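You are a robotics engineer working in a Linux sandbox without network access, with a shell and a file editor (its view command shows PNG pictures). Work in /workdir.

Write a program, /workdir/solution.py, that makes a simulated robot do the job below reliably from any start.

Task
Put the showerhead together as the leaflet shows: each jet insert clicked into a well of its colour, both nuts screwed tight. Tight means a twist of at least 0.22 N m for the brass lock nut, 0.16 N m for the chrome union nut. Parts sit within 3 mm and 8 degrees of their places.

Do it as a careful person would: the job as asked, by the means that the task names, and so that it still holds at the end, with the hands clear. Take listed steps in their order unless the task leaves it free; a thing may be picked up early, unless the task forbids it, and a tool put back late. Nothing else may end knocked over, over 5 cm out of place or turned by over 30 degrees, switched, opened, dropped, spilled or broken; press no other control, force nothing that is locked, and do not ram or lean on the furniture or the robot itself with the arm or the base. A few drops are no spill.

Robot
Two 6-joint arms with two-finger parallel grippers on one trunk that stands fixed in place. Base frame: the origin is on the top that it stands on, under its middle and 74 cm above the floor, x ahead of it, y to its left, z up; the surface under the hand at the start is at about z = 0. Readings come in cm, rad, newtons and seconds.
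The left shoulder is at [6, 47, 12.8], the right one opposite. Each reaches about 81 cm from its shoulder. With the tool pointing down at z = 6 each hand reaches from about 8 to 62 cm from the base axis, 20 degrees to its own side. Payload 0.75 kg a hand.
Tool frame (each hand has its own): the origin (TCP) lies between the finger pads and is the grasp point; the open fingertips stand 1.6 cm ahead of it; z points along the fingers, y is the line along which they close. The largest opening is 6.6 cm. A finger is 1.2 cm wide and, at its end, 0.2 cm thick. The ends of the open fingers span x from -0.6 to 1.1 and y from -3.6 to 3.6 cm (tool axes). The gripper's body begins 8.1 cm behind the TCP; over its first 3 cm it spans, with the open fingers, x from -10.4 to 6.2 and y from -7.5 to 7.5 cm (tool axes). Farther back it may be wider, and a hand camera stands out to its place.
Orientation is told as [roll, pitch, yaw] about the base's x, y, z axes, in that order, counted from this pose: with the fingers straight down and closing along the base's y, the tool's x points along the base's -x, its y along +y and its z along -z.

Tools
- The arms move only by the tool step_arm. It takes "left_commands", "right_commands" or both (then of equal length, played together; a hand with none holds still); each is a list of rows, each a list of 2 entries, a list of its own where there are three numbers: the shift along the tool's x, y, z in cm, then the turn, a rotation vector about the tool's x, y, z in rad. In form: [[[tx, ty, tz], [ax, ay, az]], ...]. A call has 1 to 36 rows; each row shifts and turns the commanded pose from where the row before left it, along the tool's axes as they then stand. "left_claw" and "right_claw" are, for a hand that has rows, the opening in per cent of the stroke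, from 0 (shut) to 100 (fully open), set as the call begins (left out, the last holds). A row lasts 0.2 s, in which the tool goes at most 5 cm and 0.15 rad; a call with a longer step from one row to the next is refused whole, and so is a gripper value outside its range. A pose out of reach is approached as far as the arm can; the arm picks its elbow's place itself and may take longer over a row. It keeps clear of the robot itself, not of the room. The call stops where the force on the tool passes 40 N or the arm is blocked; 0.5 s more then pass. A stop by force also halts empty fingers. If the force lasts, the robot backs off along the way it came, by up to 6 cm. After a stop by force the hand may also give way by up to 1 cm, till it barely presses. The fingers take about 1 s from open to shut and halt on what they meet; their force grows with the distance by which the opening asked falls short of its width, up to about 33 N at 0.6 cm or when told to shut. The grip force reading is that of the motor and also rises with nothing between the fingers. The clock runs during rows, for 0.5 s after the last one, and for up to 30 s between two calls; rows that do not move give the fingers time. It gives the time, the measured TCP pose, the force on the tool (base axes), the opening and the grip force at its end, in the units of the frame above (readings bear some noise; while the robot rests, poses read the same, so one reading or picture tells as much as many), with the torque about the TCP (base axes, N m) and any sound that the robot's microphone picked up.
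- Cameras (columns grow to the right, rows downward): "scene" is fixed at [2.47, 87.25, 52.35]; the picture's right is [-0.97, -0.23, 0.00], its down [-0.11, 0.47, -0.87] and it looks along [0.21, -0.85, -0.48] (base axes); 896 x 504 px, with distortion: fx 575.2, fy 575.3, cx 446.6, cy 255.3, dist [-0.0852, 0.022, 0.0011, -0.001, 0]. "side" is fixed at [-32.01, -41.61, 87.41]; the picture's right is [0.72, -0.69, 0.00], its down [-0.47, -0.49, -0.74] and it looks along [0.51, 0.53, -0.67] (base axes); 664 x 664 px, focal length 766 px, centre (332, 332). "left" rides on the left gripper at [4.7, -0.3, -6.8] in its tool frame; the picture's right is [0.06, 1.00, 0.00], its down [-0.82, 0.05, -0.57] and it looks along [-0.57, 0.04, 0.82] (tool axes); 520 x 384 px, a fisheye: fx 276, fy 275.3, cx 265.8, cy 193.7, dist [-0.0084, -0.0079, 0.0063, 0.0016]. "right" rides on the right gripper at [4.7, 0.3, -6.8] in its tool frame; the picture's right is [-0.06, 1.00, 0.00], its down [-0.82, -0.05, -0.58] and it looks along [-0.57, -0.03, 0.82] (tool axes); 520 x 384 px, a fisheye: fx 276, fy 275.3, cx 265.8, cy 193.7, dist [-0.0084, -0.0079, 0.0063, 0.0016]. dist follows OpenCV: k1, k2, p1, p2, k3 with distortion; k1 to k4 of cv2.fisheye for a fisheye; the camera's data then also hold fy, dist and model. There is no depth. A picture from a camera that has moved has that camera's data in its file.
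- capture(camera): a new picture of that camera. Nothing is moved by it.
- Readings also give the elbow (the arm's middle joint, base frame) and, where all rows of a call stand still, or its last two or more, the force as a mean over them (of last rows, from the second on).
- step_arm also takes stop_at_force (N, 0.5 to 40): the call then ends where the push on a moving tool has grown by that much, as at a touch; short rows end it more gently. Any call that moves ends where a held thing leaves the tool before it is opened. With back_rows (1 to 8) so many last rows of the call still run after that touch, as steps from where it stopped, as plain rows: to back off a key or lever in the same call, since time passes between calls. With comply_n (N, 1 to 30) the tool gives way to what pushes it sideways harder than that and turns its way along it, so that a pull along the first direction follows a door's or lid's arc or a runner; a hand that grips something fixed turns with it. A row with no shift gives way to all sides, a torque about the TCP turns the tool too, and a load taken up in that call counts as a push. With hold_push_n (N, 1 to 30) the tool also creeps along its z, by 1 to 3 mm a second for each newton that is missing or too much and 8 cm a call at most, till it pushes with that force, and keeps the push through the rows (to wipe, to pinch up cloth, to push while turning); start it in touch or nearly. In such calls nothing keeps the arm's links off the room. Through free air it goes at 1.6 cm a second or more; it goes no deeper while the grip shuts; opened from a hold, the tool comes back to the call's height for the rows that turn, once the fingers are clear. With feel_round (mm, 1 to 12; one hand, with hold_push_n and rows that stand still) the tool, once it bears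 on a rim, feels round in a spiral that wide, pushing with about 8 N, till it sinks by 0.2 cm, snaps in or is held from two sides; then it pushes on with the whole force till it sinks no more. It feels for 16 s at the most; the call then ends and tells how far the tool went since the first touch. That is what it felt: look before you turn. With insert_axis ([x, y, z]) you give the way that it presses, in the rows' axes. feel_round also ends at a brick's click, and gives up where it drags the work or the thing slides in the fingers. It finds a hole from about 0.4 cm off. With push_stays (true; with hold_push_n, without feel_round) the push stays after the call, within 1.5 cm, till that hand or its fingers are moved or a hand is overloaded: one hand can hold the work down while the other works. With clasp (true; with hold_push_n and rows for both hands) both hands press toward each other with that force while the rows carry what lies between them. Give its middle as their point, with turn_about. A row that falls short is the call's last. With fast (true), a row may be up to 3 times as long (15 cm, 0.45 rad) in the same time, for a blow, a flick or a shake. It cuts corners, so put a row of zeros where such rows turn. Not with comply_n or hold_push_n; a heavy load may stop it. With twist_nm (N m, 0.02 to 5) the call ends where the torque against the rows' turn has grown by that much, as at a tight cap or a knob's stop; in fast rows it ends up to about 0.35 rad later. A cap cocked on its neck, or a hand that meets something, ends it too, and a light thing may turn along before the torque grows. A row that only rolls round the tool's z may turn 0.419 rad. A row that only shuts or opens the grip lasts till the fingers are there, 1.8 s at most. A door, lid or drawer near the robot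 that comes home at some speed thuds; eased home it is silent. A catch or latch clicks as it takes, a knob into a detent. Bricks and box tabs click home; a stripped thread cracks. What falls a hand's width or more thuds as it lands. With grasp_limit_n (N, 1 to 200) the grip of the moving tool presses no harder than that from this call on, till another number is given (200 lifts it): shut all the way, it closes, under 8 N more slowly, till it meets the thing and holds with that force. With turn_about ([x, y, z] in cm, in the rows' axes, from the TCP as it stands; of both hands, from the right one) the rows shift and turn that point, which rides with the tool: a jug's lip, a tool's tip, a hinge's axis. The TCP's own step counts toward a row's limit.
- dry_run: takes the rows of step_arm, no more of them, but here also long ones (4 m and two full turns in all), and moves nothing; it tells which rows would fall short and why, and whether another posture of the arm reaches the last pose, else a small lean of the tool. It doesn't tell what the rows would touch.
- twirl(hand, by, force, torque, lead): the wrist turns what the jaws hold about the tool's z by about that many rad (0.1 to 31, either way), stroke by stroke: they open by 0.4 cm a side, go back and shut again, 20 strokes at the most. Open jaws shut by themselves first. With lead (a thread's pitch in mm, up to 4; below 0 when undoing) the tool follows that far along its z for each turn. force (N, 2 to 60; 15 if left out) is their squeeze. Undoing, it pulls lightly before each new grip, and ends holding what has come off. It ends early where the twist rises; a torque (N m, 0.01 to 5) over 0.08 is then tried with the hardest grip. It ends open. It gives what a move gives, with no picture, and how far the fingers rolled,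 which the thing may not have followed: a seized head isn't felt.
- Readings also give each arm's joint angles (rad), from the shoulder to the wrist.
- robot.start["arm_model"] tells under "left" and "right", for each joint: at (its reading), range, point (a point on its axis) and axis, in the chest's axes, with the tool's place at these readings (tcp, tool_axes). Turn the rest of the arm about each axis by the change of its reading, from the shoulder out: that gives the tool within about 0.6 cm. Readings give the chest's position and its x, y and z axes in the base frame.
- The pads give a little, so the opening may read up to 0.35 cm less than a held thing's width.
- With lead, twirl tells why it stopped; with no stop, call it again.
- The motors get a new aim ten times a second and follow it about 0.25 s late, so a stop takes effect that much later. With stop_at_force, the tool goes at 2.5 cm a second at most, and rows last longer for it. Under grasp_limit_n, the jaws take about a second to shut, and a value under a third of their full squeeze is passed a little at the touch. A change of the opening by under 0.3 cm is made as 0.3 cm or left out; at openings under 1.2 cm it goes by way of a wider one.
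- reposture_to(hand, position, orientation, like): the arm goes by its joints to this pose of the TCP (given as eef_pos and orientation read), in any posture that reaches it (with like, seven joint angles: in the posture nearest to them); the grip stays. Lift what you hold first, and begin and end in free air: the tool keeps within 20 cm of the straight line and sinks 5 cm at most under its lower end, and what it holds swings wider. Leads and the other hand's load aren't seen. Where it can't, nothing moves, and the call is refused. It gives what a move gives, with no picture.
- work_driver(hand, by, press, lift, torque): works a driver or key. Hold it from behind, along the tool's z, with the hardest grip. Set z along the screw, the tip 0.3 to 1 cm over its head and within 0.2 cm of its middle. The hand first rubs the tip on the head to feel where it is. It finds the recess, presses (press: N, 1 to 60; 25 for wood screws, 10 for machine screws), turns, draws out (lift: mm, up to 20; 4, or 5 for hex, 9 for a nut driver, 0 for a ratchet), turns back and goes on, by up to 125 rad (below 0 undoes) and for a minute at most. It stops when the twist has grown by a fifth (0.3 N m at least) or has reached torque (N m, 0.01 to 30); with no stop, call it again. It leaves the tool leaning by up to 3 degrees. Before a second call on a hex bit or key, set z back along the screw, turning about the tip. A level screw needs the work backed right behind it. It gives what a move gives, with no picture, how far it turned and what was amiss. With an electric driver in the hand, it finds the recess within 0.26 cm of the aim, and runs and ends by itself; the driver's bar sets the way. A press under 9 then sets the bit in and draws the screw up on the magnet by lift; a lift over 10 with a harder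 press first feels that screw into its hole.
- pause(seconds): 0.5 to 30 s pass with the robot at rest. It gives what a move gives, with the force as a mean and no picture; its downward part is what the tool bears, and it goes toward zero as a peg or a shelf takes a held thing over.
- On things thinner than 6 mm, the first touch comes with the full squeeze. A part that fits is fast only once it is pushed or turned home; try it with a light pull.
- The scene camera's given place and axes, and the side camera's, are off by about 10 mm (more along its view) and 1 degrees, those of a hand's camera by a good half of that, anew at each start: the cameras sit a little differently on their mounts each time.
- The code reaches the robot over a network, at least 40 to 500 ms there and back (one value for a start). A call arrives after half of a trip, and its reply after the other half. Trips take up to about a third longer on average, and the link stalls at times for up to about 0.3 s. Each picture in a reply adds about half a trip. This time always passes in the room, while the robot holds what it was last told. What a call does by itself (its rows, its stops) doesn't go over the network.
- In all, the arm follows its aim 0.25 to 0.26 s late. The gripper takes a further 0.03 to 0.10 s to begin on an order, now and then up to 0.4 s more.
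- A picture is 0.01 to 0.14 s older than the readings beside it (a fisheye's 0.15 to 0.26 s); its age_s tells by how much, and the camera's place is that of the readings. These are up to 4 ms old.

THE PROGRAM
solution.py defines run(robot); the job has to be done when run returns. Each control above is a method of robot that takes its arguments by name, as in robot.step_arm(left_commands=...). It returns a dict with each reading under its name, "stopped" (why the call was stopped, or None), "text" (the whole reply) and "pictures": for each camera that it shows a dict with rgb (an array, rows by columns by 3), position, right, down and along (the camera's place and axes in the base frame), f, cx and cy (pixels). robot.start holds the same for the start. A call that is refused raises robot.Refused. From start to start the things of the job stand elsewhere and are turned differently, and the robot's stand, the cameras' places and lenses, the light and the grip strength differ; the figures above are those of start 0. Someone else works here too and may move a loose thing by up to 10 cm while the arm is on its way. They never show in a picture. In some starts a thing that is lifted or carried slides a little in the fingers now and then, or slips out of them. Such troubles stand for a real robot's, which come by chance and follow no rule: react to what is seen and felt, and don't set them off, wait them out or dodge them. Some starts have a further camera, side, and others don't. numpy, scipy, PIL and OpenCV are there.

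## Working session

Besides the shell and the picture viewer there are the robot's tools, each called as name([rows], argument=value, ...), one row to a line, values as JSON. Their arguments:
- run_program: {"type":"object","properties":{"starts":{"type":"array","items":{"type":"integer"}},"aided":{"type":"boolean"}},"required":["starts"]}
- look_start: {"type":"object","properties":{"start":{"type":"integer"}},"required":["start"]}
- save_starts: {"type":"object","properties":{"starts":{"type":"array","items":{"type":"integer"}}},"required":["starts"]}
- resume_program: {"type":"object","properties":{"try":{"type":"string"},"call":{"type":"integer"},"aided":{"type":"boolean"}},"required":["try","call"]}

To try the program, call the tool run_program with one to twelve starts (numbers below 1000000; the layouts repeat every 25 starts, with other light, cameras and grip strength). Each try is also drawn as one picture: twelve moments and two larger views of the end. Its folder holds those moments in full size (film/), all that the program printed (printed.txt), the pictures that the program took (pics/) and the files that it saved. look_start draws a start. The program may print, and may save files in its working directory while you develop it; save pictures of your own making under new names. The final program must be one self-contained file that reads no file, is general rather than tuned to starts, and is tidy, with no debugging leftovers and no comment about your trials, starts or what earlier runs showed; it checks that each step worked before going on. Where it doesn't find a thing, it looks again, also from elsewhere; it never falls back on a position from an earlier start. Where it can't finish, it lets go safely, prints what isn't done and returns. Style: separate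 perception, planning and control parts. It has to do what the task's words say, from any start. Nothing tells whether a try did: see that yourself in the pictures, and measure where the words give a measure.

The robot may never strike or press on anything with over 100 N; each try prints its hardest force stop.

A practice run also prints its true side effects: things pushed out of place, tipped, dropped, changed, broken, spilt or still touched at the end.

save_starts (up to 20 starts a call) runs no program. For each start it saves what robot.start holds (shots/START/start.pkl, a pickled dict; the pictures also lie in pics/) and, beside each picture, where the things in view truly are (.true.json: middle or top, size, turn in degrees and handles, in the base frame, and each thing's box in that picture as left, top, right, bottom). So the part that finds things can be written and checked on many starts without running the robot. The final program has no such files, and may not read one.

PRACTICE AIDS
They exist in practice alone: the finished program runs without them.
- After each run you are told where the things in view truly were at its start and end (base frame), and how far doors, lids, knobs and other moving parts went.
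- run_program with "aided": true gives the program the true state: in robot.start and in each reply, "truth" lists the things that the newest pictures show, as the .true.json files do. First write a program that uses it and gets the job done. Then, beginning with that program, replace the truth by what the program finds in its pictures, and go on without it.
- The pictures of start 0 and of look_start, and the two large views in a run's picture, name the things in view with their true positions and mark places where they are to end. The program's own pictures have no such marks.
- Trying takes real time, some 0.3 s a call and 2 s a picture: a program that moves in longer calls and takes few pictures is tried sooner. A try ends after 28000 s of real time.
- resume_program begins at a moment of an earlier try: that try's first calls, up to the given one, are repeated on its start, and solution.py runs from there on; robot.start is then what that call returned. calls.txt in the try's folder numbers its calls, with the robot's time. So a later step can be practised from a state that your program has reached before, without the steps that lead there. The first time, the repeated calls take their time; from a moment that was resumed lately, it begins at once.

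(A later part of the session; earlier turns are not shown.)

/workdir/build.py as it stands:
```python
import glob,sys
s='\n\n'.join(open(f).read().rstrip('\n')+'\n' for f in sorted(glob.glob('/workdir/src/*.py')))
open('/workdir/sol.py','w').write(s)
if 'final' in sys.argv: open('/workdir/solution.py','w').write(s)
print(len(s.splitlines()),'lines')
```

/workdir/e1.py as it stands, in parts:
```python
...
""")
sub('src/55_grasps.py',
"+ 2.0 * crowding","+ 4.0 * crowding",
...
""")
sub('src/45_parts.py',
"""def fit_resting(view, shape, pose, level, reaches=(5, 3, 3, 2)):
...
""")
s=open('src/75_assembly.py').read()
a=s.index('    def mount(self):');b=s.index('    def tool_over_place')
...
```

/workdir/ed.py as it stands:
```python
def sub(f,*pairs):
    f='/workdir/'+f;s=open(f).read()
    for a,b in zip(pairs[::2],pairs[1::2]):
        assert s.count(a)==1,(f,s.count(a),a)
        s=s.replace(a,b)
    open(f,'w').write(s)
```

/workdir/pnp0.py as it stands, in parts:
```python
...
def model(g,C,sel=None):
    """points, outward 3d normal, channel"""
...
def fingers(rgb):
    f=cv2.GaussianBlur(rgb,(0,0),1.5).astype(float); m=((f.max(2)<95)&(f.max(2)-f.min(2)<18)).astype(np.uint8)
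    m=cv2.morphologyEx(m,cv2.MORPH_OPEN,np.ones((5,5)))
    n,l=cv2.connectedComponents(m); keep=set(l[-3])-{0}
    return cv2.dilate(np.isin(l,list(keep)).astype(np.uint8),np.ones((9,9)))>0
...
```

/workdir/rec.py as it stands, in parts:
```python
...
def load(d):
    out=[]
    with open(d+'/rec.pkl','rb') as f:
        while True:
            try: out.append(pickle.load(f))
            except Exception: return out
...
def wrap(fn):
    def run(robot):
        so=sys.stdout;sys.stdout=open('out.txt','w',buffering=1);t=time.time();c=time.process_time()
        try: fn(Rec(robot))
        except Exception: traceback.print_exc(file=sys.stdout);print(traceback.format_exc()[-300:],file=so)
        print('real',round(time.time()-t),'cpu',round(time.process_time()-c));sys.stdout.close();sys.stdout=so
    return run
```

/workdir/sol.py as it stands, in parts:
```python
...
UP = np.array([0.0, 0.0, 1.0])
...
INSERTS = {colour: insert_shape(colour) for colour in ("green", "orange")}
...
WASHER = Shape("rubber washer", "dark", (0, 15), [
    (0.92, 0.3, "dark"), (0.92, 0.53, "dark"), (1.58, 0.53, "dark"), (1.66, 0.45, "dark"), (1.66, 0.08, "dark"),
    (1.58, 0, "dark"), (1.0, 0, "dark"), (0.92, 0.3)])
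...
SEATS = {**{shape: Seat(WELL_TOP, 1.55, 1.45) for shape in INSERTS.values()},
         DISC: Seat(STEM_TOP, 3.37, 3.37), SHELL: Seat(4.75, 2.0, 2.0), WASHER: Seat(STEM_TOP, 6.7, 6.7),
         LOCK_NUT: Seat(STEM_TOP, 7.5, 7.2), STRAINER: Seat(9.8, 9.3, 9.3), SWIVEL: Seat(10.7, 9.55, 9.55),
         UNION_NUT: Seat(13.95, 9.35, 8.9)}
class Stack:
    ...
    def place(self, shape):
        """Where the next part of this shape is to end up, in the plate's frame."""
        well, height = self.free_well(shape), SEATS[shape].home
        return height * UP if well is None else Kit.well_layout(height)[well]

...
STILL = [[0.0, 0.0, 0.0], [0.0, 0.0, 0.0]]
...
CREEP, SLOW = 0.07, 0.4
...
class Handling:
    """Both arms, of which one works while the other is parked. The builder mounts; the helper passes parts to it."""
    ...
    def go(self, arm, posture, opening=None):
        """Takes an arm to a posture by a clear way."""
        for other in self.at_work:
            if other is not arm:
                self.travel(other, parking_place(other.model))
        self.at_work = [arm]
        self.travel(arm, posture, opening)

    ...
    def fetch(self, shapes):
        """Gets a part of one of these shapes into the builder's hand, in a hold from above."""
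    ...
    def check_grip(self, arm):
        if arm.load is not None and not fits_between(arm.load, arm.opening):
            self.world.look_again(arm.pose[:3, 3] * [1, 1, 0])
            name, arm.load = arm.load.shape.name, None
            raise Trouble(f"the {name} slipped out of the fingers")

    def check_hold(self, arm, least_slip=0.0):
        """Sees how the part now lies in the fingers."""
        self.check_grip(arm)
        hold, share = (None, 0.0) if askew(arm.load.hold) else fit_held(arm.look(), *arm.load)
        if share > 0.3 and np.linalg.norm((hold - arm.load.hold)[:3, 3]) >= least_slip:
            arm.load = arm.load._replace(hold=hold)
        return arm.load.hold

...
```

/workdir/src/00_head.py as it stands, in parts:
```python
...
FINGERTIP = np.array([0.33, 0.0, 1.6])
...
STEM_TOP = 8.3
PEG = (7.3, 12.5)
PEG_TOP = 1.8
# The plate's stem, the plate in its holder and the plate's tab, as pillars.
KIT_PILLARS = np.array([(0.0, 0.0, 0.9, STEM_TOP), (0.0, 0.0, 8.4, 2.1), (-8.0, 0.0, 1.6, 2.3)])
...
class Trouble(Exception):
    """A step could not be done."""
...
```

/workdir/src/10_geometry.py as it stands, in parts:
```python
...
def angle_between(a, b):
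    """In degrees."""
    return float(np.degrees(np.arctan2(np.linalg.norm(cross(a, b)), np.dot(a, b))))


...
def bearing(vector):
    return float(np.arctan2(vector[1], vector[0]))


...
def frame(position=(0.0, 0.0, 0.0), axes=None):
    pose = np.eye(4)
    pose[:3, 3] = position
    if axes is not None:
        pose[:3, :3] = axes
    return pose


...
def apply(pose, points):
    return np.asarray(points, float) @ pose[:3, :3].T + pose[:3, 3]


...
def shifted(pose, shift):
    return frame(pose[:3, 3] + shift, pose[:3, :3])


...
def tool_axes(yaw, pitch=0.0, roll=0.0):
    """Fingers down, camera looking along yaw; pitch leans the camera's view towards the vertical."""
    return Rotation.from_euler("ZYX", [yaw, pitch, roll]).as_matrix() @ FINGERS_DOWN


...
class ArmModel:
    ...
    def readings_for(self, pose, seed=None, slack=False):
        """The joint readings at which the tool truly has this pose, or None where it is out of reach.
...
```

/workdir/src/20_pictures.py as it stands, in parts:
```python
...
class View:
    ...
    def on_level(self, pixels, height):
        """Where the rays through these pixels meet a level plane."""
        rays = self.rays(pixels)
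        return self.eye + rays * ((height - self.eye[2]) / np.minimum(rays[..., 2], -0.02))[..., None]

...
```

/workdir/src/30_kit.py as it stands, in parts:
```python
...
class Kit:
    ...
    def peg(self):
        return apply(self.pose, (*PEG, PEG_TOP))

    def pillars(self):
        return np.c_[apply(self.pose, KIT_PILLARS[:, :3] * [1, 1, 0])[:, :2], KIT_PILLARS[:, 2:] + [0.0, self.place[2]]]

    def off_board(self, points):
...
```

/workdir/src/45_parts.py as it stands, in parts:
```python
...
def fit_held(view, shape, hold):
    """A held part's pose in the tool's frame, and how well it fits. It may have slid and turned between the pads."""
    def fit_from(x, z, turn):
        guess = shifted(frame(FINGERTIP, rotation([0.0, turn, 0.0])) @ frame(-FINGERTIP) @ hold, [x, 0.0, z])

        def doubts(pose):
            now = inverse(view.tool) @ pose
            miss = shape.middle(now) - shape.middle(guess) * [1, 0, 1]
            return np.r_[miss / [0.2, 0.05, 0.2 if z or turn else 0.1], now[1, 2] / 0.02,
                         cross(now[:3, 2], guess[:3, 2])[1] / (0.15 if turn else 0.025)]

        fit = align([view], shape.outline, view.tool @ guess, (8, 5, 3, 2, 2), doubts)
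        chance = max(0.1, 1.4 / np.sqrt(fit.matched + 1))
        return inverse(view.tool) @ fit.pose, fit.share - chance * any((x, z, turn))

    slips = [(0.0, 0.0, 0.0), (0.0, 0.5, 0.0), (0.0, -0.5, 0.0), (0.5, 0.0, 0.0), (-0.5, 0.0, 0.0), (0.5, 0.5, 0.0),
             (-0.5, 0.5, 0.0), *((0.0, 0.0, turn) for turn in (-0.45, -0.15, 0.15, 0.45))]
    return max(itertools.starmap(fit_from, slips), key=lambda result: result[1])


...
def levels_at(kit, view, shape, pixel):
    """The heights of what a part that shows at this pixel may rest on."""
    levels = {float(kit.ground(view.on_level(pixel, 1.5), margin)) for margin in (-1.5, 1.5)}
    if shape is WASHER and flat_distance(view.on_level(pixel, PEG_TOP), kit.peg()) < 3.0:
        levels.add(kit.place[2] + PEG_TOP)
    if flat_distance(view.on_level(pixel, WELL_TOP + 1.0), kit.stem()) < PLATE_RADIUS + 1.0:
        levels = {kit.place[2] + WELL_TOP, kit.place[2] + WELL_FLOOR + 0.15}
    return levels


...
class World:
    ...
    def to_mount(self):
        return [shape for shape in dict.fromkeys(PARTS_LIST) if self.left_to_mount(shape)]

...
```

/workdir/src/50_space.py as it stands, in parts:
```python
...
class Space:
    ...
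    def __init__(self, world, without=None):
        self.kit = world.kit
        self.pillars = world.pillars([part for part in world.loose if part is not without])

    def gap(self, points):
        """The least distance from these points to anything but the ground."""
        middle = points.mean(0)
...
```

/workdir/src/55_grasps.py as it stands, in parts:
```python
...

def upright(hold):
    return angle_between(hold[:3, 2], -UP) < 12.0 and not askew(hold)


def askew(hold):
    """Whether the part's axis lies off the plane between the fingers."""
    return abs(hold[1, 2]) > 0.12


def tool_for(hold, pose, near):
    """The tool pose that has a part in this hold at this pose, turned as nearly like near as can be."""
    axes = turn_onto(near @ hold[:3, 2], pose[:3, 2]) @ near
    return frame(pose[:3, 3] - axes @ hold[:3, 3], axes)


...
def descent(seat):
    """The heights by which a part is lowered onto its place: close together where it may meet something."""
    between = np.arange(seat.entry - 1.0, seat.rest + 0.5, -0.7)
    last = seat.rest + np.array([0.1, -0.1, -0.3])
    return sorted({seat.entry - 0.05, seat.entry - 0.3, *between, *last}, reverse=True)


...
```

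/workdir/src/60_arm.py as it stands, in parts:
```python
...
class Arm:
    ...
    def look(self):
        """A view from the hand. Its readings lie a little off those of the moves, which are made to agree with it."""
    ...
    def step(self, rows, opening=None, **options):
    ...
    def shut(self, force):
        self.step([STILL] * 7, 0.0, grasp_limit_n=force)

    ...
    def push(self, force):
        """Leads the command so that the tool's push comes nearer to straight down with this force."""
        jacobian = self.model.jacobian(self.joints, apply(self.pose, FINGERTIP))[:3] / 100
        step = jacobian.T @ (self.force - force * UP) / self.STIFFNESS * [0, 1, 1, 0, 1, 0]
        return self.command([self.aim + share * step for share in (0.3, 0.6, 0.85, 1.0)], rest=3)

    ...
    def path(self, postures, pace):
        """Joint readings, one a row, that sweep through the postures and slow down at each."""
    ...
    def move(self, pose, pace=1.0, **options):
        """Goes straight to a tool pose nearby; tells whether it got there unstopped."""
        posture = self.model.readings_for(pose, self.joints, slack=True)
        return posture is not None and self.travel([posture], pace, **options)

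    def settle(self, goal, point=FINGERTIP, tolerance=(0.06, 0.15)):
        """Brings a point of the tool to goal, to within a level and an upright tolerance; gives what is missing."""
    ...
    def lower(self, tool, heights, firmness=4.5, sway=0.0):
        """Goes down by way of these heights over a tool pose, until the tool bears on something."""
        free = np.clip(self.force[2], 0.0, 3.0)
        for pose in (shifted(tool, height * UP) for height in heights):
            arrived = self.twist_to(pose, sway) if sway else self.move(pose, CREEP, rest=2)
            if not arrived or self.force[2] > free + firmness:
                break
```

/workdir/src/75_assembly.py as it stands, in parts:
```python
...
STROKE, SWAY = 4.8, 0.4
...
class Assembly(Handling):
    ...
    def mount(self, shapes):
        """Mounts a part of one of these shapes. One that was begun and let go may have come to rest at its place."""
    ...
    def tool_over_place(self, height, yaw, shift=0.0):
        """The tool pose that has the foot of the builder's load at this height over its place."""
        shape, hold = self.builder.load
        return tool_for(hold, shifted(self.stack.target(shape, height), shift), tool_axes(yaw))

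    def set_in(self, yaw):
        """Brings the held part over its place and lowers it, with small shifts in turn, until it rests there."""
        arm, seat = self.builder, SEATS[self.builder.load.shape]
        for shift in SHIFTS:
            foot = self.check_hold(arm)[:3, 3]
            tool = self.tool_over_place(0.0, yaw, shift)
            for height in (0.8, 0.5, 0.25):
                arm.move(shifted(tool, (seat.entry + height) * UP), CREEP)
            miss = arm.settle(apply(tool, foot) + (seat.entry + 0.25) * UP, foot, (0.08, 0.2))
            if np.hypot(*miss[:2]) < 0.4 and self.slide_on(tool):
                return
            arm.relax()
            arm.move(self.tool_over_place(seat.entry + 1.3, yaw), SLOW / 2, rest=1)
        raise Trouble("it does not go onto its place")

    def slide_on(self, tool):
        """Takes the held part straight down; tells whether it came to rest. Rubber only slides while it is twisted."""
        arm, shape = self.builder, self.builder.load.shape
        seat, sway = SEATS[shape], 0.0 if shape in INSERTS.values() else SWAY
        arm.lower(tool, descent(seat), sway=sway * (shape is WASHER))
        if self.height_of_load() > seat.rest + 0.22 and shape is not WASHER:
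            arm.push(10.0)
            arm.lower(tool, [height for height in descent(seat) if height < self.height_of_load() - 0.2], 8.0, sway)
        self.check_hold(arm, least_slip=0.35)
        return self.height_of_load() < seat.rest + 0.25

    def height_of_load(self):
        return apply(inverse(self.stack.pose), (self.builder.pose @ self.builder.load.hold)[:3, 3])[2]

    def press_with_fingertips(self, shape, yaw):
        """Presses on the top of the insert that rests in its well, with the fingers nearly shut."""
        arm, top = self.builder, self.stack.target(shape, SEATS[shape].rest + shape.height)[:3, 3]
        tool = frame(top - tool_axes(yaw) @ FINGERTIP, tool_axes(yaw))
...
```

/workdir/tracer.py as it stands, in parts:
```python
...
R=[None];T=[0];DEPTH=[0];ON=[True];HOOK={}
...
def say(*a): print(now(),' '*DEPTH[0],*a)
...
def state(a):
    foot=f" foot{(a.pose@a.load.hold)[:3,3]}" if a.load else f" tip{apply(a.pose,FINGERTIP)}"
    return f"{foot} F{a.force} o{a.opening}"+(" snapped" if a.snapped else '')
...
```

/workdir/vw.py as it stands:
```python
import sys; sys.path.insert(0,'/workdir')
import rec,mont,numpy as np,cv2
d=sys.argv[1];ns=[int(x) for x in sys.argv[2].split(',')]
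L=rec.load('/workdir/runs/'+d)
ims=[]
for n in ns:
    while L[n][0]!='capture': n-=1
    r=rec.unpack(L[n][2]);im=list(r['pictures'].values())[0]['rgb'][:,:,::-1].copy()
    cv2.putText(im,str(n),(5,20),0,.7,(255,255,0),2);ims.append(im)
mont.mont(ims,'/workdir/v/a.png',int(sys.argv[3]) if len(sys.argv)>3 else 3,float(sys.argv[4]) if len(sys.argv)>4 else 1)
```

```bash
cd /workdir && cat snap.py snapio.py; python3 vw.py 034_start226 411,422,425,440 2 1.2; grep -n 'take <rubber' -B3 runs/034_start226/out.txt | cut -c1-100; sed -n 405,413p runs/034_start226/calls.txt
```

```text
"""dev: snap.py DIR N.. replays a run with its own code and pickles the Assembly as it is when call N+1 is asked for."""
import sys,os;d=sys.argv[1];NS=[int(n) for n in sys.argv[2:]]
sys.path.insert(0,'/workdir/runs/'+d)
import io,contextlib,tracer,sol,rec,snapio
A=[];init=sol.Assembly.__init__
def i(s,*a): init(s,*a);A.append(s)
sol.Assembly.__init__=i
get=rec.Replay.__getattr__
def g(s,name):
    f=get(s,name)
    def call(**kw):
        if s.n in NS: snapio.save(A[0],s,f'/workdir/snaps/{d}_{s.n}.pkl')
        return f(**kw)
    return call
rec.Replay.__getattr__=g
with contextlib.redirect_stdout(io.StringIO()) as o: tracer.replay(d,max(NS))
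print(o.getvalue()[-300:])
"""dev: pickles the program's state, with shapes by name and the robot left out."""
import pickle,sol
def shapes(): return {s.name:s for s in sol.PARTS_LIST}
def save(obj,robot,f):
    class P(pickle.Pickler):
        def persistent_id(s,o): return 'robot' if o is robot else o.name if isinstance(o,sol.Shape) else None
    with open(f,'wb') as h: P(h).dump(obj)
def load(robot,name):
    class U(pickle.Unpickler):
        def persistent_load(s,i): return robot if i=='robot' else shapes()[i]
    return U(open(f'/workdir/snaps/{name}.pkl','rb')).load()
128-[399 t926]   fit_held -> [ 0.13 -0.02  5.56] sl-0.5 => [ 0.17 -0.04  5.57] sl-0.1 share0.44 err[
129-[408 t926]  sight -> <fit [34.02 10.3   2.08] t0.1 share0.52> err[-0.27  0.2   0.03] T0
130-[408 t926]  measure -> True [34.02 10.23  0.11] yaw0.3
131:[408 t926]  take <rubber washer [41.25 22.56  2.11] t0 h-25 s0.82 d31 err[-0.25  0.06  0.01] T0>
405 941.4 s step_arm
406 941.9 s capture
407 947.3 s step_arm
408 947.9 s capture
409 951.4 s step_arm
410 953.7 s step_arm
411 954.2 s capture
412 956.9 s step_arm
413 959.0 s step_arm
```

View /workdir/v/a.png

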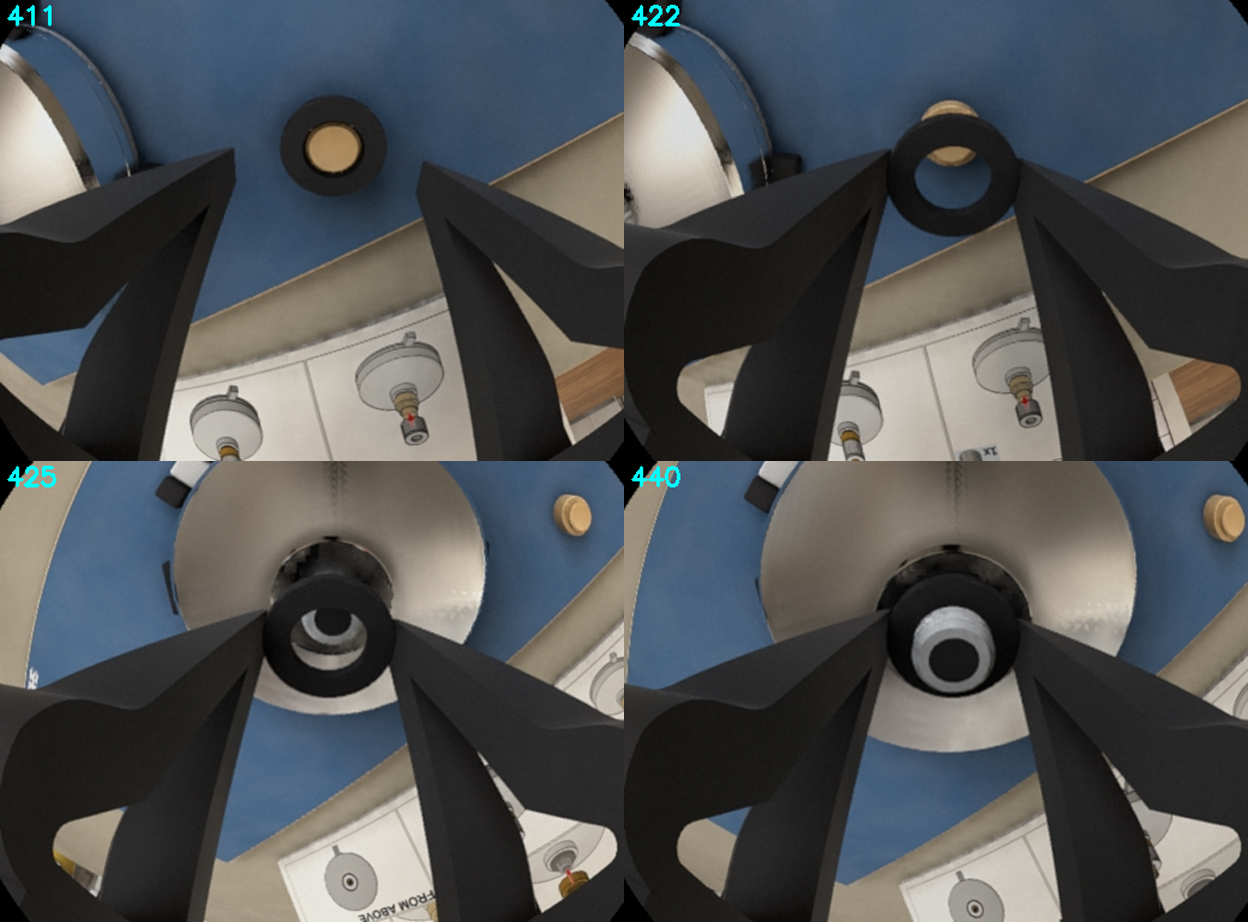

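```bash
cd /workdir && (timeout 500 python3 snap.py 034_start226 408 > /tmp/snap.txt 2>&1 &) ; for d in runs/025_* runs/027_* runs/028_* runs/034_* runs/035_start20[02]; do awk -v d=$d '/^[a-z].*slipped out/ && want==0 {print substr(d,6), $0; print "     ",substr(prev2,1,130); print "     ",substr(prev,1,130); want=1; next} want&&/ take </{print "   =>",substr($0,1,150); want=0} {if($0!~/TROUBLE/){prev2=prev;prev=$0}}' $d/out.txt; done | sed 's/  */ /g' | cut -c1-150
```

```text
025_start56 green jet insert: the green jet insert slipped out of the fingers
 [135 t322] shut -> tip[27.54 -0.93 1.68] F[ 0.79 -0.79 3.36] o2.25 snaps2
 [137 t326] step -> stopped in row 7 (left hand): the held thing left the tool; the commanded pose is now the measured one foot[2
 => [139 t326] take <green jet insert [27.71 -1.19 1.72] t0 h67 s0.88 d27 err[-0.29 0.11 -0.18] T0><grasp c0.1 L slant-0 tilt0 yaw-111>
025_start61 green jet insert or orange jet insert: the green jet insert slipped out of the fingers
 [137 t290] put_down foot[ 23.93 -14.42 4.55] F[-0.3 -1. -1.9] o2.22
 [138 t296] step -> stopped in row 5 (right hand): the held thing left the tool; the commanded pose is now the measured one foot[
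 => [140 t296] take <green jet insert [ 24.24 -11.57 1.87] t0 h-179 s0.90 d25 err[-0.16 -0.17 -0.03] T0><grasp c2.6 R slant-0 tilt0 yaw48>
025_start62 red strainer: the red strainer slipped out of the fingers
 [567 t1273] shut -> tip[15.14 24.49 0.62] F[ 0.01 -0.17 1.14] o1.21 snaps6
 [569 t1277] step -> stopped in row 6 (left hand): the held thing left the tool; the commanded pose is now the measured one foot[
 => [571 t1277] take <red strainer [15.26 24.15 0.67] t0 h107 s0.98 d25 err[ 0.16 0.15 -0.03] T0><grasp c0.1 L slant-0 tilt0 yaw-113>
025_start72 red strainer: the red strainer slipped out of the fingers
 [742 t1757] put_down foot[12.7 22.93 3.29] F[ 0.8 -0.6 -0.9] o1.18 snaps6
 [743 t1764] step -> stopped in row 8 (left hand): the held thing left the tool; the commanded pose is now the measured one foot[
 => [745 t1764] take <red strainer [12.54 23.29 0.61] t0 h42 s0.98 d26 err[ 0.44 0.09 -0.09] T0><grasp c0.0 L slant-0 tilt0 yaw-75>
027_start77 back shell: the back shell slipped out of the fingers
 [386 t800] put_down foot[37.82 -6.42 4.15] F[ 0.8 0.9 -1.6] o4.08
 [387 t806] step -> stopped in row 8 (right hand): the held thing left the tool; the commanded pose is now the measured one foot[
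 => [389 t806] take <back shell [30.13 -4.88 3.19] t0 h-157 s0.69 d26 err[ 0.03 -0.48 -0.11] T0><grasp c0.2 L slant-0 tilt0 yaw25>
027_start77 chrome union nut: the chrome union nut slipped out of the fingers
 [627 t1286] mount chrome union nut P[34.4 9.31 9.34]
 [628 t1293] step -> heard: thud | stopped in row 16 (left hand): the held thing left the tool; the commanded pose is now the mea
 => [648 t1293] take <chrome union nut [28.19 33.77 2.78] t90 h121 s0.69 d15 err[ 0.69 -0.43 -0.02] T90><grasp c4.8 L slant-62 tilt28 yaw-59>
027_start80 back shell: the back shell slipped out of the fingers
 [395 t901] mount back shell P[34.03 10.3 1.99]
 [396 t908] step -> stopped in row 6 (left hand): the held thing left the tool; the commanded pose is now the measured one foot[2
 => [398 t908] take <back shell [23.24 -4.85 3.23] t0 h133 s0.62 d28 err[-0.06 0.15 -0.07] T0><grasp c0.0 L slant-0 tilt0 yaw-72>
027_start91 brass swivel: the brass swivel slipped out of the fingers
 [561 t1183] shut -> tip[16.51 33.21 2.58] F[-0.07 0.22 3.4 ] o1.44 snaps6
 [563 t1186] step -> stopped in row 6 (left hand): the held thing left the tool; the commanded pose is now the measured one foot[
 => [567 t1186] take <brass swivel [12.23 29.66 0.97] t97 h-144 s0.89 d16 err[-0.07 0.06 -0.13] T98><grasp c13.0 L slant77 tilt20 yaw-120>
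027_start99 chrome union nut: the chrome union nut slipped out of the fingers
 [602 t1214] mount chrome union nut P[34.6 10.62 9.38]
 [603 t1219] step -> stopped in row 1 (left hand): the held thing left the tool; the commanded pose is now the measured one foot[
 => [605 t1219] take <chrome union nut [23.34 45.23 1.58] t0 h-42 s0.90 d25 err[-0.56 0.63 -0.02] T0><grasp c0.0 L slant-0 tilt0 yaw-6>
028_start101 back shell: the back shell slipped out of the fingers
 [333 t607] shut -> tip[ 39. -11.38 4.97] F[0.5 0.39 3.5 ] o4.0
 [335 t610] step -> stopped in row 6 (right hand): the held thing left the tool; the commanded pose is now the measured one foot[
 => [338 t610] take <back shell [ 38.95 -11.53 3.35] t0 h178 s0.75 d24 err[-0.25 0.07 0.05] T0><grasp c3.9 R slant-0 tilt0 yaw92>
028_start101 brass swivel: the brass swivel slipped out of the fingers
 [606 t1174] shut -> tip[30.6 45.02 0.91] F[ 0.12 -1.19 2.19] o2.2
 [608 t1177] step -> stopped in row 7 (left hand): the held thing left the tool; the commanded pose is now the measured one foot[
 => [614 t1177] take <brass swivel [31.39 46.07 1.14] t98 h-126 s0.94 d14 err[-0.41 0.07 0.04] T98><grasp c5.8 L slant54 tilt44 yaw-126>
028_start101 chrome union nut: the chrome union nut slipped out of the fingers
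 [680 t1326] put_on chrome union nut P[33.98 10.14 9.48]
 [681 t1332] step -> heard: thud | stopped in row 7 (left hand): the held thing left the tool; the commanded pose is now the meas
 => [700 t1332] take <chrome union nut [26.47 25.27 2.89] t90 h26 s0.72 d15 err[-0.33 0.07 0.09] T90><grasp c4.7 L slant54 tilt36 yaw26>
028_start106 brass swivel: the brass swivel slipped out of the fingers
 [606 t1271] put_down foot[34.3 45.25 4.7 ] F[-0.3 -0.4 -1.8] o2.21
 [608 t1283] step -> stopped in row 11 (left hand): the held thing left the tool; the commanded pose is now the measured one foot
 => [614 t1283] take <brass swivel [39.82 45.83 0.84] t97 h169 s0.94 d15 err[-0.18 0.23 -0.26] T98><grasp c7.3 L slant-90 tilt7 yaw-11>
028_start117 green jet insert or orange jet insert: the orange jet insert slipped out of the fingers
 [167 t319] put_on orange jet insert P[30.12 10.2 1.58]
 [168 t325] step -> stopped in row 6 (left hand): the held thing left the tool; the commanded pose is now the measured one foot[1
 => [188 t325] take <green jet insert [ 34.38 -18.48 1.87] t0 h-161 s0.95 d30 err[-0.12 0.02 -0.03] T0><grasp c2.7 R slant-0 tilt0 yaw45>
028_start120 red strainer: the red strainer slipped out of the fingers
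 [642 t1495] put_on red strainer P[33.94 9.95 9.36]
 [643 t1502] step -> stopped in row 4 (left hand): the held thing left the tool; the commanded pose is now the measured one foot[
 => [660 t1502] take <red strainer [28.29 36.79 1.69] t0 h-169 s0.97 d26 err[-0.31 -0.01 0.09] T0><grasp c0.0 L slant-0 tilt0 yaw-25>
028_start123 green jet insert: the green jet insert slipped out of the fingers
 [289 t598] shut -> tip[ 26.67 -19.43 1.93] F[0.04 0.32 3.94] o2.25
 [291 t601] step -> stopped in row 5 (right hand): the held thing left the tool; the commanded pose is now the measured one foot[
 => [294 t601] take <green jet insert [ 26.71 -19.24 1.87] t0 h-91 s0.87 d26 err[-0.09 0.16 -0.03] T0><grasp c2.7 R slant-0 tilt0 yaw8>
028_start123 green jet insert: the green jet insert slipped out of the fingers
 [382 t777] put_down foot[ 18.75 -17.45 4.07] F[ 0.6 -0.5 -1.8] o2.25
 [383 t785] step -> stopped in row 14 (right hand): the held thing left the tool; the commanded pose is now the measured one foot
 => [389 t785] take <green jet insert [ 23.09 -10.53 2.1 ] t89 h2 s0.91 d16 err[-0.11 0.07 0. ] T90><grasp c5.1 R slant62 tilt27 yaw2>
034_start215 spreader disc: the spreader disc slipped out of the fingers
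 [360 t683] shut -> tip[41.82 40.19 1.76] F[ 0.75 -0.41 3.36] o3.21 snapped
 [362 t686] step -> stopped in row 7 (left hand): the held thing left the tool; the commanded pose is now the measured one foot[4
 => [365 t686] take <spreader disc [41.95 40.12 1.95] t0 h172 s0.92 d24 err[ 0.55 -0.58 0.15] T0><grasp c0.1 L slant-0 tilt0 yaw34>
034_start215 spreader disc: the spreader disc slipped out of the fingers
 [376 t705] put_on spreader disc P[34.3 9.68 3.49]
 [377 t711] step -> stopped in row 4 (left hand): the held thing left the tool; the commanded pose is now the measured one foot[4
 => [393 t711] take <spreader disc [41.94 40.18 1.92] t0 h138 s0.90 d25 err[ 0.54 -0.52 0.12] T0><grasp c0.0 L slant-0 tilt0 yaw-11>
034_start228 spreader disc: the spreader disc slipped out of the fingers
 [404 t951] shut -> tip[37.08 32.89 1.78] F[-0.53 0.39 3.08] o3.29 snapped
 [406 t955] step -> stopped in row 6 (left hand): the held thing left the tool; the commanded pose is now the measured one foot[3
 => [409 t955] take <spreader disc [37.21 32.73 2.04] t0 h144 s0.89 d26 err[ 0.11 -0.07 0.24] T0><grasp c0.1 L slant-0 tilt0 yaw-70>
034_start234 red strainer: the red strainer slipped out of the fingers
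 [632 t1245] put_on red strainer P[33.66 10.11 9.34]
 [633 t1251] step -> stopped in row 6 (left hand): the held thing left the tool; the commanded pose is now the measured one foot[
 => [650 t1251] take <red strainer [27.73 34.95 1.67] t0 h121 s0.97 d25 err[-0.87 0.25 0.07] T0><grasp c0.0 L slant-0 tilt0 yaw-29>
034_start243 brass swivel: the brass swivel slipped out of the fingers
 [661 t1506] put_down foot[23.88 29.13 5.69] F[ 0.8 -0.8 -2.4] o2.19
 [662 t1516] step -> stopped in row 26 (left hand): the held thing left the tool; the commanded pose is now the measured one foot
 => [668 t1516] take <brass swivel [23.19 29.5 1.85] t98 h149 s0.85 d14 err[ 0.09 0.3 -0.15] T98><grasp c7.1 L slant-105 tilt7 yaw-31>
034_start243 chrome union nut: the chrome union nut slipped out of the fingers
 [770 t1768] put_on chrome union nut P[34.53 10.34 9.39]
 [771 t1776] step -> heard: thud | stopped in row 8 (left hand): the held thing left the tool; the commanded pose is now the meas
 => [788 t1776] take <chrome union nut [13.31 24.92 1.51] t0 h-155 s0.91 d25 err[ 0.01 0.32 -0.09] T0><grasp c0.0 L slant-0 tilt0 yaw-72>
034_start249 orange jet insert: the orange jet insert slipped out of the fingers
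 [78 t190] shut -> tip[20.61 -2.13 2.19] F[-0.92 3.63 0. ] o2.24
 [80 t194] step -> stopped in row 6 (left hand): the held thing left the tool; the commanded pose is now the measured one foot[20
 => [89 t194] take <orange jet insert [20.57 -2.04 1.85] t0 h54 s0.78 d26 err[ 0.37 0.46 -0.05] T0><grasp c0.1 L slant-0 tilt0 yaw-118>
035_start202 chrome union nut: the chrome union nut slipped out of the fingers
 [729 t1345] put_on chrome union nut P[34.4 9.41 9.45]
 [730 t1350] step -> heard: thud | stopped in row 10 (left hand): the held thing left the tool; the commanded pose is now the mea
 => [736 t1350] take <chrome union nut [25.41 37.56 2.89] t91 h-29 s0.79 d15 err[ 0.61 -0.34 0.09] T90><grasp c4.7 L slant62 tilt29 yaw-29>
035_start202 chrome union nut: the chrome union nut slipped out of the fingers
 [770 t1417] put_on chrome union nut P[34.4 9.41 9.45]
 [772 t1425] step -> heard: thud | stopped in row 8 (left hand): the held thing left the tool; the commanded pose is now the meas
 => [780 t1425] take <chrome union nut [37.11 25.9 2.66] t179 h-31 s0.56 d15 err[ 0.51 -0.4 0.16] T180><grasp c8.5 L slant-150 tilt31 yaw-31>
```

```bash
cd /workdir && sleep 60; cat /tmp/snap.txt; ls snaps; python3 - <<'EOF'
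from ed import sub
sub('src/00_head.py',
"""PEG = (7.3, 12.5)
PEG_TOP = 1.8
""","""# The peg that the washer comes on, as a pillar, and the height of the step that bears the washer.
PEG = (7.3, 12.5, 1.15, 2.35)
PEG_STEP = 1.8
""")
sub('src/30_kit.py',
"""        return apply(self.pose, (*PEG, PEG_TOP))

    def pillars(self):
        return np.c_[apply(self.pose, KIT_PILLARS[:, :3] * [1, 1, 0])[:, :2], KIT_PILLARS[:, 2:] + [0.0, self.place[2]]]
""","""        return apply(self.pose, (*PEG[:2], PEG_STEP))

    def pillars(self, pillars=KIT_PILLARS):
        return np.c_[apply(self.pose, pillars[:, :3] * [1, 1, 0])[:, :2], pillars[:, 2:] + [0.0, self.place[2]]]
""")
sub('src/45_parts.py',
"view.on_level(pixel, PEG_TOP)","view.on_level(pixel, PEG_STEP)",
"kit.place[2] + PEG_TOP","kit.place[2] + PEG_STEP",
"""    slips = [(0.0, 0.0, 0.0), (0.0, 0.5, 0.0), (0.0, -0.5, 0.0), (0.5, 0.0, 0.0), (-0.5, 0.0, 0.0), (0.5, 0.5, 0.0),
             (-0.5, 0.5, 0.0), *((0.0, 0.0, turn) for turn in (-0.45, -0.15, 0.15, 0.45))]
""","""    # A flat ring looks alike on both sides of the line of sight, so no wide turn is tried for it.
    turns = (-0.15, 0.15) if shape is WASHER else (-0.45, -0.15, 0.15, 0.45)
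    slips = [(0.0, 0.0, 0.0), (0.0, 0.5, 0.0), (0.0, -0.5, 0.0), (0.5, 0.0, 0.0), (-0.5, 0.0, 0.0), (0.5, 0.5, 0.0),
             (-0.5, 0.5, 0.0), *((0.0, 0.0, turn) for turn in turns)]
""")
sub('src/50_space.py',
"""        self.pillars = world.pillars([part for part in world.loose if part is not without])
""","""        self.pillars = world.pillars([part for part in world.loose if part is not without])
        if self.kit is not None:
            self.pillars = np.vstack([self.pillars, self.kit.pillars(np.array([PEG]))])
""")
sub('src/55_grasps.py',
"""def upright(hold):
    return angle_between(hold[:3, 2], -UP) < 12.0 and not askew(hold)
""","""def upright(hold, degrees=12.0):
    return angle_between(hold[:3, 2], -UP) < degrees and not askew(hold)
""")
sub('src/75_assembly.py',
"""            foot = self.check_hold(arm)[:3, 3]
            tool = self.tool_over_place(0.0, yaw, shift)
""","""            if not upright(self.check_hold(arm), 25.0):
                raise Trouble("it has turned in the fingers")
            foot, tool = arm.load.hold[:3, 3], self.tool_over_place(0.0, yaw, shift)
""",
'''        """Takes the held part straight down; tells whether it came to rest. Rubber only slides while it is twisted."""
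        arm, shape = self.builder, self.builder.load.shape
        seat, sway = SEATS[shape], 0.0 if shape in INSERTS.values() else SWAY
        arm.lower(tool, descent(seat), sway=sway * (shape is WASHER))
        if self.height_of_load() > seat.rest + 0.22 and shape is not WASHER:
            arm.push(10.0)
            arm.lower(tool, [height for height in descent(seat) if height < self.height_of_load() - 0.2], 8.0, sway)
        self.check_hold(arm, least_slip=0.35)
        return self.height_of_load() < seat.rest + 0.25
''','''        """Takes the held part straight down; tells whether it came to rest.

        The washer only slides while it is twisted, and the stem hides how it lies in the fingers.
        """
        arm, shape = self.builder, self.builder.load.shape
        seat, sway = SEATS[shape], 0.0 if shape in INSERTS.values() else SWAY
        if shape is WASHER:
            arm.lower(tool, descent(seat), sway=sway)
            return self.height_of_load() < seat.rest + 0.45
        arm.lower(tool, descent(seat))
        if self.height_of_load() > seat.rest + 0.22:
            arm.push(10.0)
            arm.lower(tool, [height for height in descent(seat) if height < self.height_of_load() - 0.2], 8.0, sway)
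        self.check_hold(arm, least_slip=0.35)
        return self.height_of_load() < seat.rest + 0.25
''')
EOF
python3 build.py
cat > x_w2.py <<'EOF'
import sys; sys.path.insert(0,'/workdir'); sys.dont_write_bytecode=True
import tracer,snapio,rec,sol
from tracer import *
def T(tag):
    A.builder.look();t=[t for t in R[0].truth if t['name']=='rubber washer']
    say('   TRUE',tag,t and (t[0]['centre'],t[0]['tilt'],t[0]['yaw']),state(A.builder));return t and t[0]
def drop(spot):
    a=A.builder;tool=tool_for(a.load.hold,frame(spot),tool_axes(bearing(spot-a.model.shoulder)))
    A.go(a,a.model.readings_for(shifted(tool,1.5*UP)));a.move(tool,CREEP);a.settle(apply(tool,FINGERTIP))
    a.step([STILL]*4,5.0);a.move(shifted(a.pose,2*UP),SLOW);a.shut(200)
    try: A.check_grip(a)
    except Trouble: pass
    T('dropped')
_take=Handling.take;N=[0]
def take(h,*a):
    N[0]+=1
    if N[0]>5: raise KeyboardInterrupt
    return _take(h,*a)
Handling.take=take
HOOK['shut']=lambda r,a,f: T('shut') if 1<a.opening<2.9 else None
def main(robot):
    global A
    R[0]=robot;A=snapio.load(robot,'034_start226_408');a=A.builder
    peg=A.world.kit.peg()
    A.fetch([WASHER])
    for off in SPOTS:
        say('=====',off);N[0]=0;drop(peg+off)
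        try: A.fetch([WASHER])
        except KeyboardInterrupt: say('GAVE UP');return
        T('held')
    N[0]=0;A.mount([WASHER]);T('mounted')
SPOTS=[(0,7,.5),(0.25,0,1.2),(0,.6,1.2),(-.9,.6,1.2),(-1.2,1.5,1.2)]
run=rec.wrap(main)
EOF
cat > solution.py <<'EOF'
import sys; sys.path.insert(0,'/workdir'); sys.dont_write_bytecode=True
from x_w2 import run
EOF
python3 -B -c "
import x_w2,snapio;A=snapio.load(None,'034_start226_408');print(A.world.to_mount()[0].name)"
```

```text
0.26  0.13  0.17] T0
[408 t926]  sight -> <fit [34.02 10.3   2.08] t0.1 share0.52> err[-0.27  0.2   0.03] T0
[408 t926]  measure -> True [34.02 10.23  0.11] yaw0.3
[408 t926]  take <rubber washer [41.25 22.56  2.11] t0 h-25 s0.82 d31 err[-0.25  0.06  0.01] T0><grasp c0.0 L slant-0 tilt0 yaw-35>
end

018_start11_536.pkl
018_start11_548.pkl
018_start11_562.pkl
018_start1_355.pkl
018_start1_369.pkl
018_start3_526.pkl
018_start4_368.pkl
025_start53_550.pkl
034_start226_408.pkl
insp.pkl
2336 lines
rubber washer
```

resume_program(try="034_start226", call=408, aided=true)

```text
start 226: the program ran to its end; ended at 1166 s after 100 calls; force stops 0; side effects: none; picture: runs/036_start226/film.png
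truly, at the start (base frame, cm): spreader disc middle [38.6, 39.5, 1.8], turned -59.0 degrees; back shell middle [39.2, -11.5, 3.3], turned -90.0 degrees; rubber washer middle [41.5, 22.5, 2.1], turned -90.0 degrees; red strainer middle [7.7, 23.9, 0.7], turned -35.0 degrees; brass swivel middle [28.8, 46.7, 1.1], turned 8.0 degrees; orange jet insert middle [14.1, 2.9, 1.0], turned 118.0 degrees; green jet insert middle [28.0, -2.5, 1.9], turned -90.0 degrees; orange jet insert middle [18.4, -1.9, 1.4], turned -167.0 degrees; green jet insert middle [21.6, -19.2, 1.9], turned -70.0 degrees; orange jet insert middle [20.8, 14.4, 1.9], turned -24.0 degrees; green jet insert middle [20.7, 9.6, 1.9], turned 164.0 degrees; brass lock nut middle [26.3, 35.9, 2.2], turned 174.0 degrees; chrome union nut middle [23.4, 23.5, 2.5], turned -178.0 degrees; orange t-shirt middle [35.6, 61.8, 3.2], its own corners (two of the hem, then the upper outer ends) [[36.0, 53.9, 0.1], [35.2, 61.1, 0.1], [45.4, 66.7, 0.1], [27.9, 56.3, 0.1]], the middle of its top edge [37.9, 70.2, 0.5], 20% lying open; face plate middle [33.1, 10.0, 4.6], turned -90.0 degrees; blue work board middle [33.0, 10.0, 1.1], turned -90.0 degrees
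truly, at the end (base frame, cm): spreader disc middle [34.3, 10.2, 4.2], turned -101.0 degrees; back shell middle [34.3, 10.1, 4.4], turned -37.0 degrees; rubber washer middle [41.2, 29.6, 1.2], turned -85.0 degrees; red strainer middle [7.7, 23.9, 0.7], turned -35.0 degrees; brass swivel middle [28.8, 46.7, 1.1], turned 8.0 degrees; orange jet insert middle [30.0, 10.1, 2.4], turned -167.0 degrees; green jet insert middle [32.1, 13.8, 2.4], turned -83.0 degrees; orange jet insert middle [36.4, 6.4, 2.4], turned 143.0 degrees; green jet insert middle [32.1, 6.4, 2.4], turned -109.0 degrees; orange jet insert middle [36.4, 13.9, 2.4], turned -77.0 degrees; green jet insert middle [38.6, 10.1, 2.4], turned -126.0 degrees; brass lock nut middle [26.3, 35.9, 2.2], turned 174.0 degrees; chrome union nut middle [23.4, 23.5, 2.5], turned -178.0 degrees; face plate middle [33.2, 10.1, 4.6], turned -90.0 degrees; blue work board middle [33.0, 10.0, 1.1], turned -90.0 degrees; showerhead leaflet middle [60.8, 4.0, 13.3], turned -92.0 degrees
```

```bash
cd /workdir && sed 's/  */ /g; s/ snapped//' runs/036_start226/out.txt | cut -c1-190
```

```text
[0 t948] take <rubber washer [41.25 22.56 2.11] t0 h-25 s0.82 d31 err[-0.25 0.06 0.01] T0><grasp c0.0 L slant-0 tilt0 yaw-35>
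[3 t948] inspect -> <rubber washer [41.22 22.63 2.14] t0 h-30 s0.70 d10 err[-0.28 0.13 0.04] T0>
[9 t968] shut -> tip[41.02 22.73 1.9 ] F[ 1.74 -1.11 -0.09] o3.17
[12 t968] fit_held -> [0.28 0. 1.57] sl0.7 => [0.17 0.02 1.58] sl-0.8 share0.66 err[-0.32 0.13 0.05] T1
[12 t968] ===== (0, 7, 0.5)
[20 t991] shut -> foot[41.19 29.51 4.65] F[ 0.43 -0.16 -1.76] o0.0
[21 t991] TRUE dropped ([41.5, 29.6, 1.2], 0, -80.0) tip[41.04 29.54 4.63] F[ 0.43 -0.16 -1.76] o0.0
[21 t991] next_look -> (left, [40.89 28.15 0.99]) missing 1
[24 t991] take <rubber washer [41.17 29.64 1.2 ] t0 h-25 s0.73 d25 err[-0.33 0.04 0. ] T0><grasp c0.4 L slant-0 tilt0 yaw-26>
[27 t991] inspect -> <rubber washer [41.19 29.68 1.27] t0 h-165 s0.56 d11 err[-0.31 0.08 0.07] T0>
[40 t1031] lower -> None tip[41.25 29.6 1.06] F[ 2.83 -1.6 1.37] o4.9
[41 t1034] shut -> tip[41.22 29.69 1.08] F[ 1.7 -0.57 0.34] o1.91
[42 t1034] TRUE shut ([41.5, 29.6, 1.2], 0, -79.0) tip[41.2 29.69 1.08] F[ 1.7 -0.57 0.34] o1.91
[44 t1039] take TROUBLE the fingers missed it
rubber washer: the fingers missed it
[44 t1039] take <rubber washer [41.19 29.68 1.27] t0 h-165 s0.56 d11 err[-0.31 0.08 0.07] T0><grasp c0.3 L slant-0 tilt0 yaw19>
[46 t1039] inspect -> <rubber washer [41.14 29.77 1.27] t0 h-172 s0.76 d11 err[-0.36 0.17 0.07] T0>
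[50 t1052] lower -> None tip[41.15 29.71 1.05] F[ 0.55 -0.6 5.73] o4.9
[51 t1055] shut -> tip[41.12 29.77 1.06] F[-0.57 0.66 3.7 ] o1.91
[52 t1055] TRUE shut ([41.4, 29.6, 1.2], 0, -80.0) tip[41.13 29.78 1.04] F[-0.57 0.66 3.7 ] o1.91
[54 t1060] take TROUBLE the fingers missed it
rubber washer: the fingers missed it
[54 t1060] take <rubber washer [41.14 29.77 1.27] t0 h-170 s0.76 d11 err[-0.26 0.17 0.07] T0><grasp c0.3 L slant-0 tilt0 yaw-71>
[56 t1060] inspect -> <rubber washer [41.13 29.74 1.32] t2 h-68 s0.56 d11 err[-0.27 0.14 0.12] T0>
[69 t1092] lower -> None tip[41.21 29.77 1.06] F[ 0.01 0.01 10.03] o4.88
[71 t1097] shut -> tip[41.01 29.67 1.06] F[-0.95 0.02 6.14] o1.89
[72 t1097] TRUE shut ([41.3, 29.6, 1.2], 0, -83.0) tip[41.04 29.65 1.06] F[-0.95 0.02 6.14] o1.89
[75 t1104] take TROUBLE the fingers missed it
rubber washer: the fingers missed it
[75 t1104] take <rubber washer [41.13 29.74 1.32] t2 h-68 s0.56 d11 err[-0.17 0.14 0.12] T0><grasp c0.4 L slant-0 tilt2 yaw79>
[77 t1104] inspect -> <rubber washer [40.99 29.75 1.29] t0 h-110 s0.73 d11 err[-0.31 0.15 0.09] T0>
[80 t1118] settle -> [ 0.03 -0.06 0.12]
[82 t1122] lower -> None tip[41.01 29.62 1.04] F[ 0.69 -0.27 6.93] o4.88
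[83 t1125] shut -> tip[40.98 29.59 1.04] F[-0.94 0.59 7.18] o1.87
[84 t1125] TRUE shut ([41.3, 29.6, 1.2], 2, -86.0) tip[40.96 29.6 1.03] F[-0.94 0.59 7.18] o1.87
[86 t1132] take TROUBLE the fingers missed it
rubber washer: the fingers missed it
[86 t1132] take <rubber washer [40.99 29.75 1.29] t0 h-110 s0.73 d11 err[-0.31 0.15 0.09] T0><grasp c0.4 L slant-0 tilt0 yaw-116>
[88 t1132] inspect -> <rubber washer [41.03 29.65 1.3 ] t0 h-123 s0.56 d11 err[-0.27 0.05 0.1 ] T0>
[94 t1153] lower -> None tip[40.97 29.72 1.08] F[ 0.45 -0.73 4.56] o4.88
[96 t1157] shut -> tip[40.87 29.79 1.06] F[ 0.43 -0.07 3.25] o1.91
[97 t1157] TRUE shut ([41.2, 29.6, 1.2], 0, -85.0) tip[40.86 29.76 1.07] F[ 0.43 -0.07 3.25] o1.91
[100 t1165] take TROUBLE the fingers missed it
rubber washer: the fingers missed it
[100 t1165] GAVE UP
real 335 cpu 4
```

```bash
cd /workdir && python3 vw.py 036_start226 27,42,52,84 2 1.2
```

```text
(no output)
```

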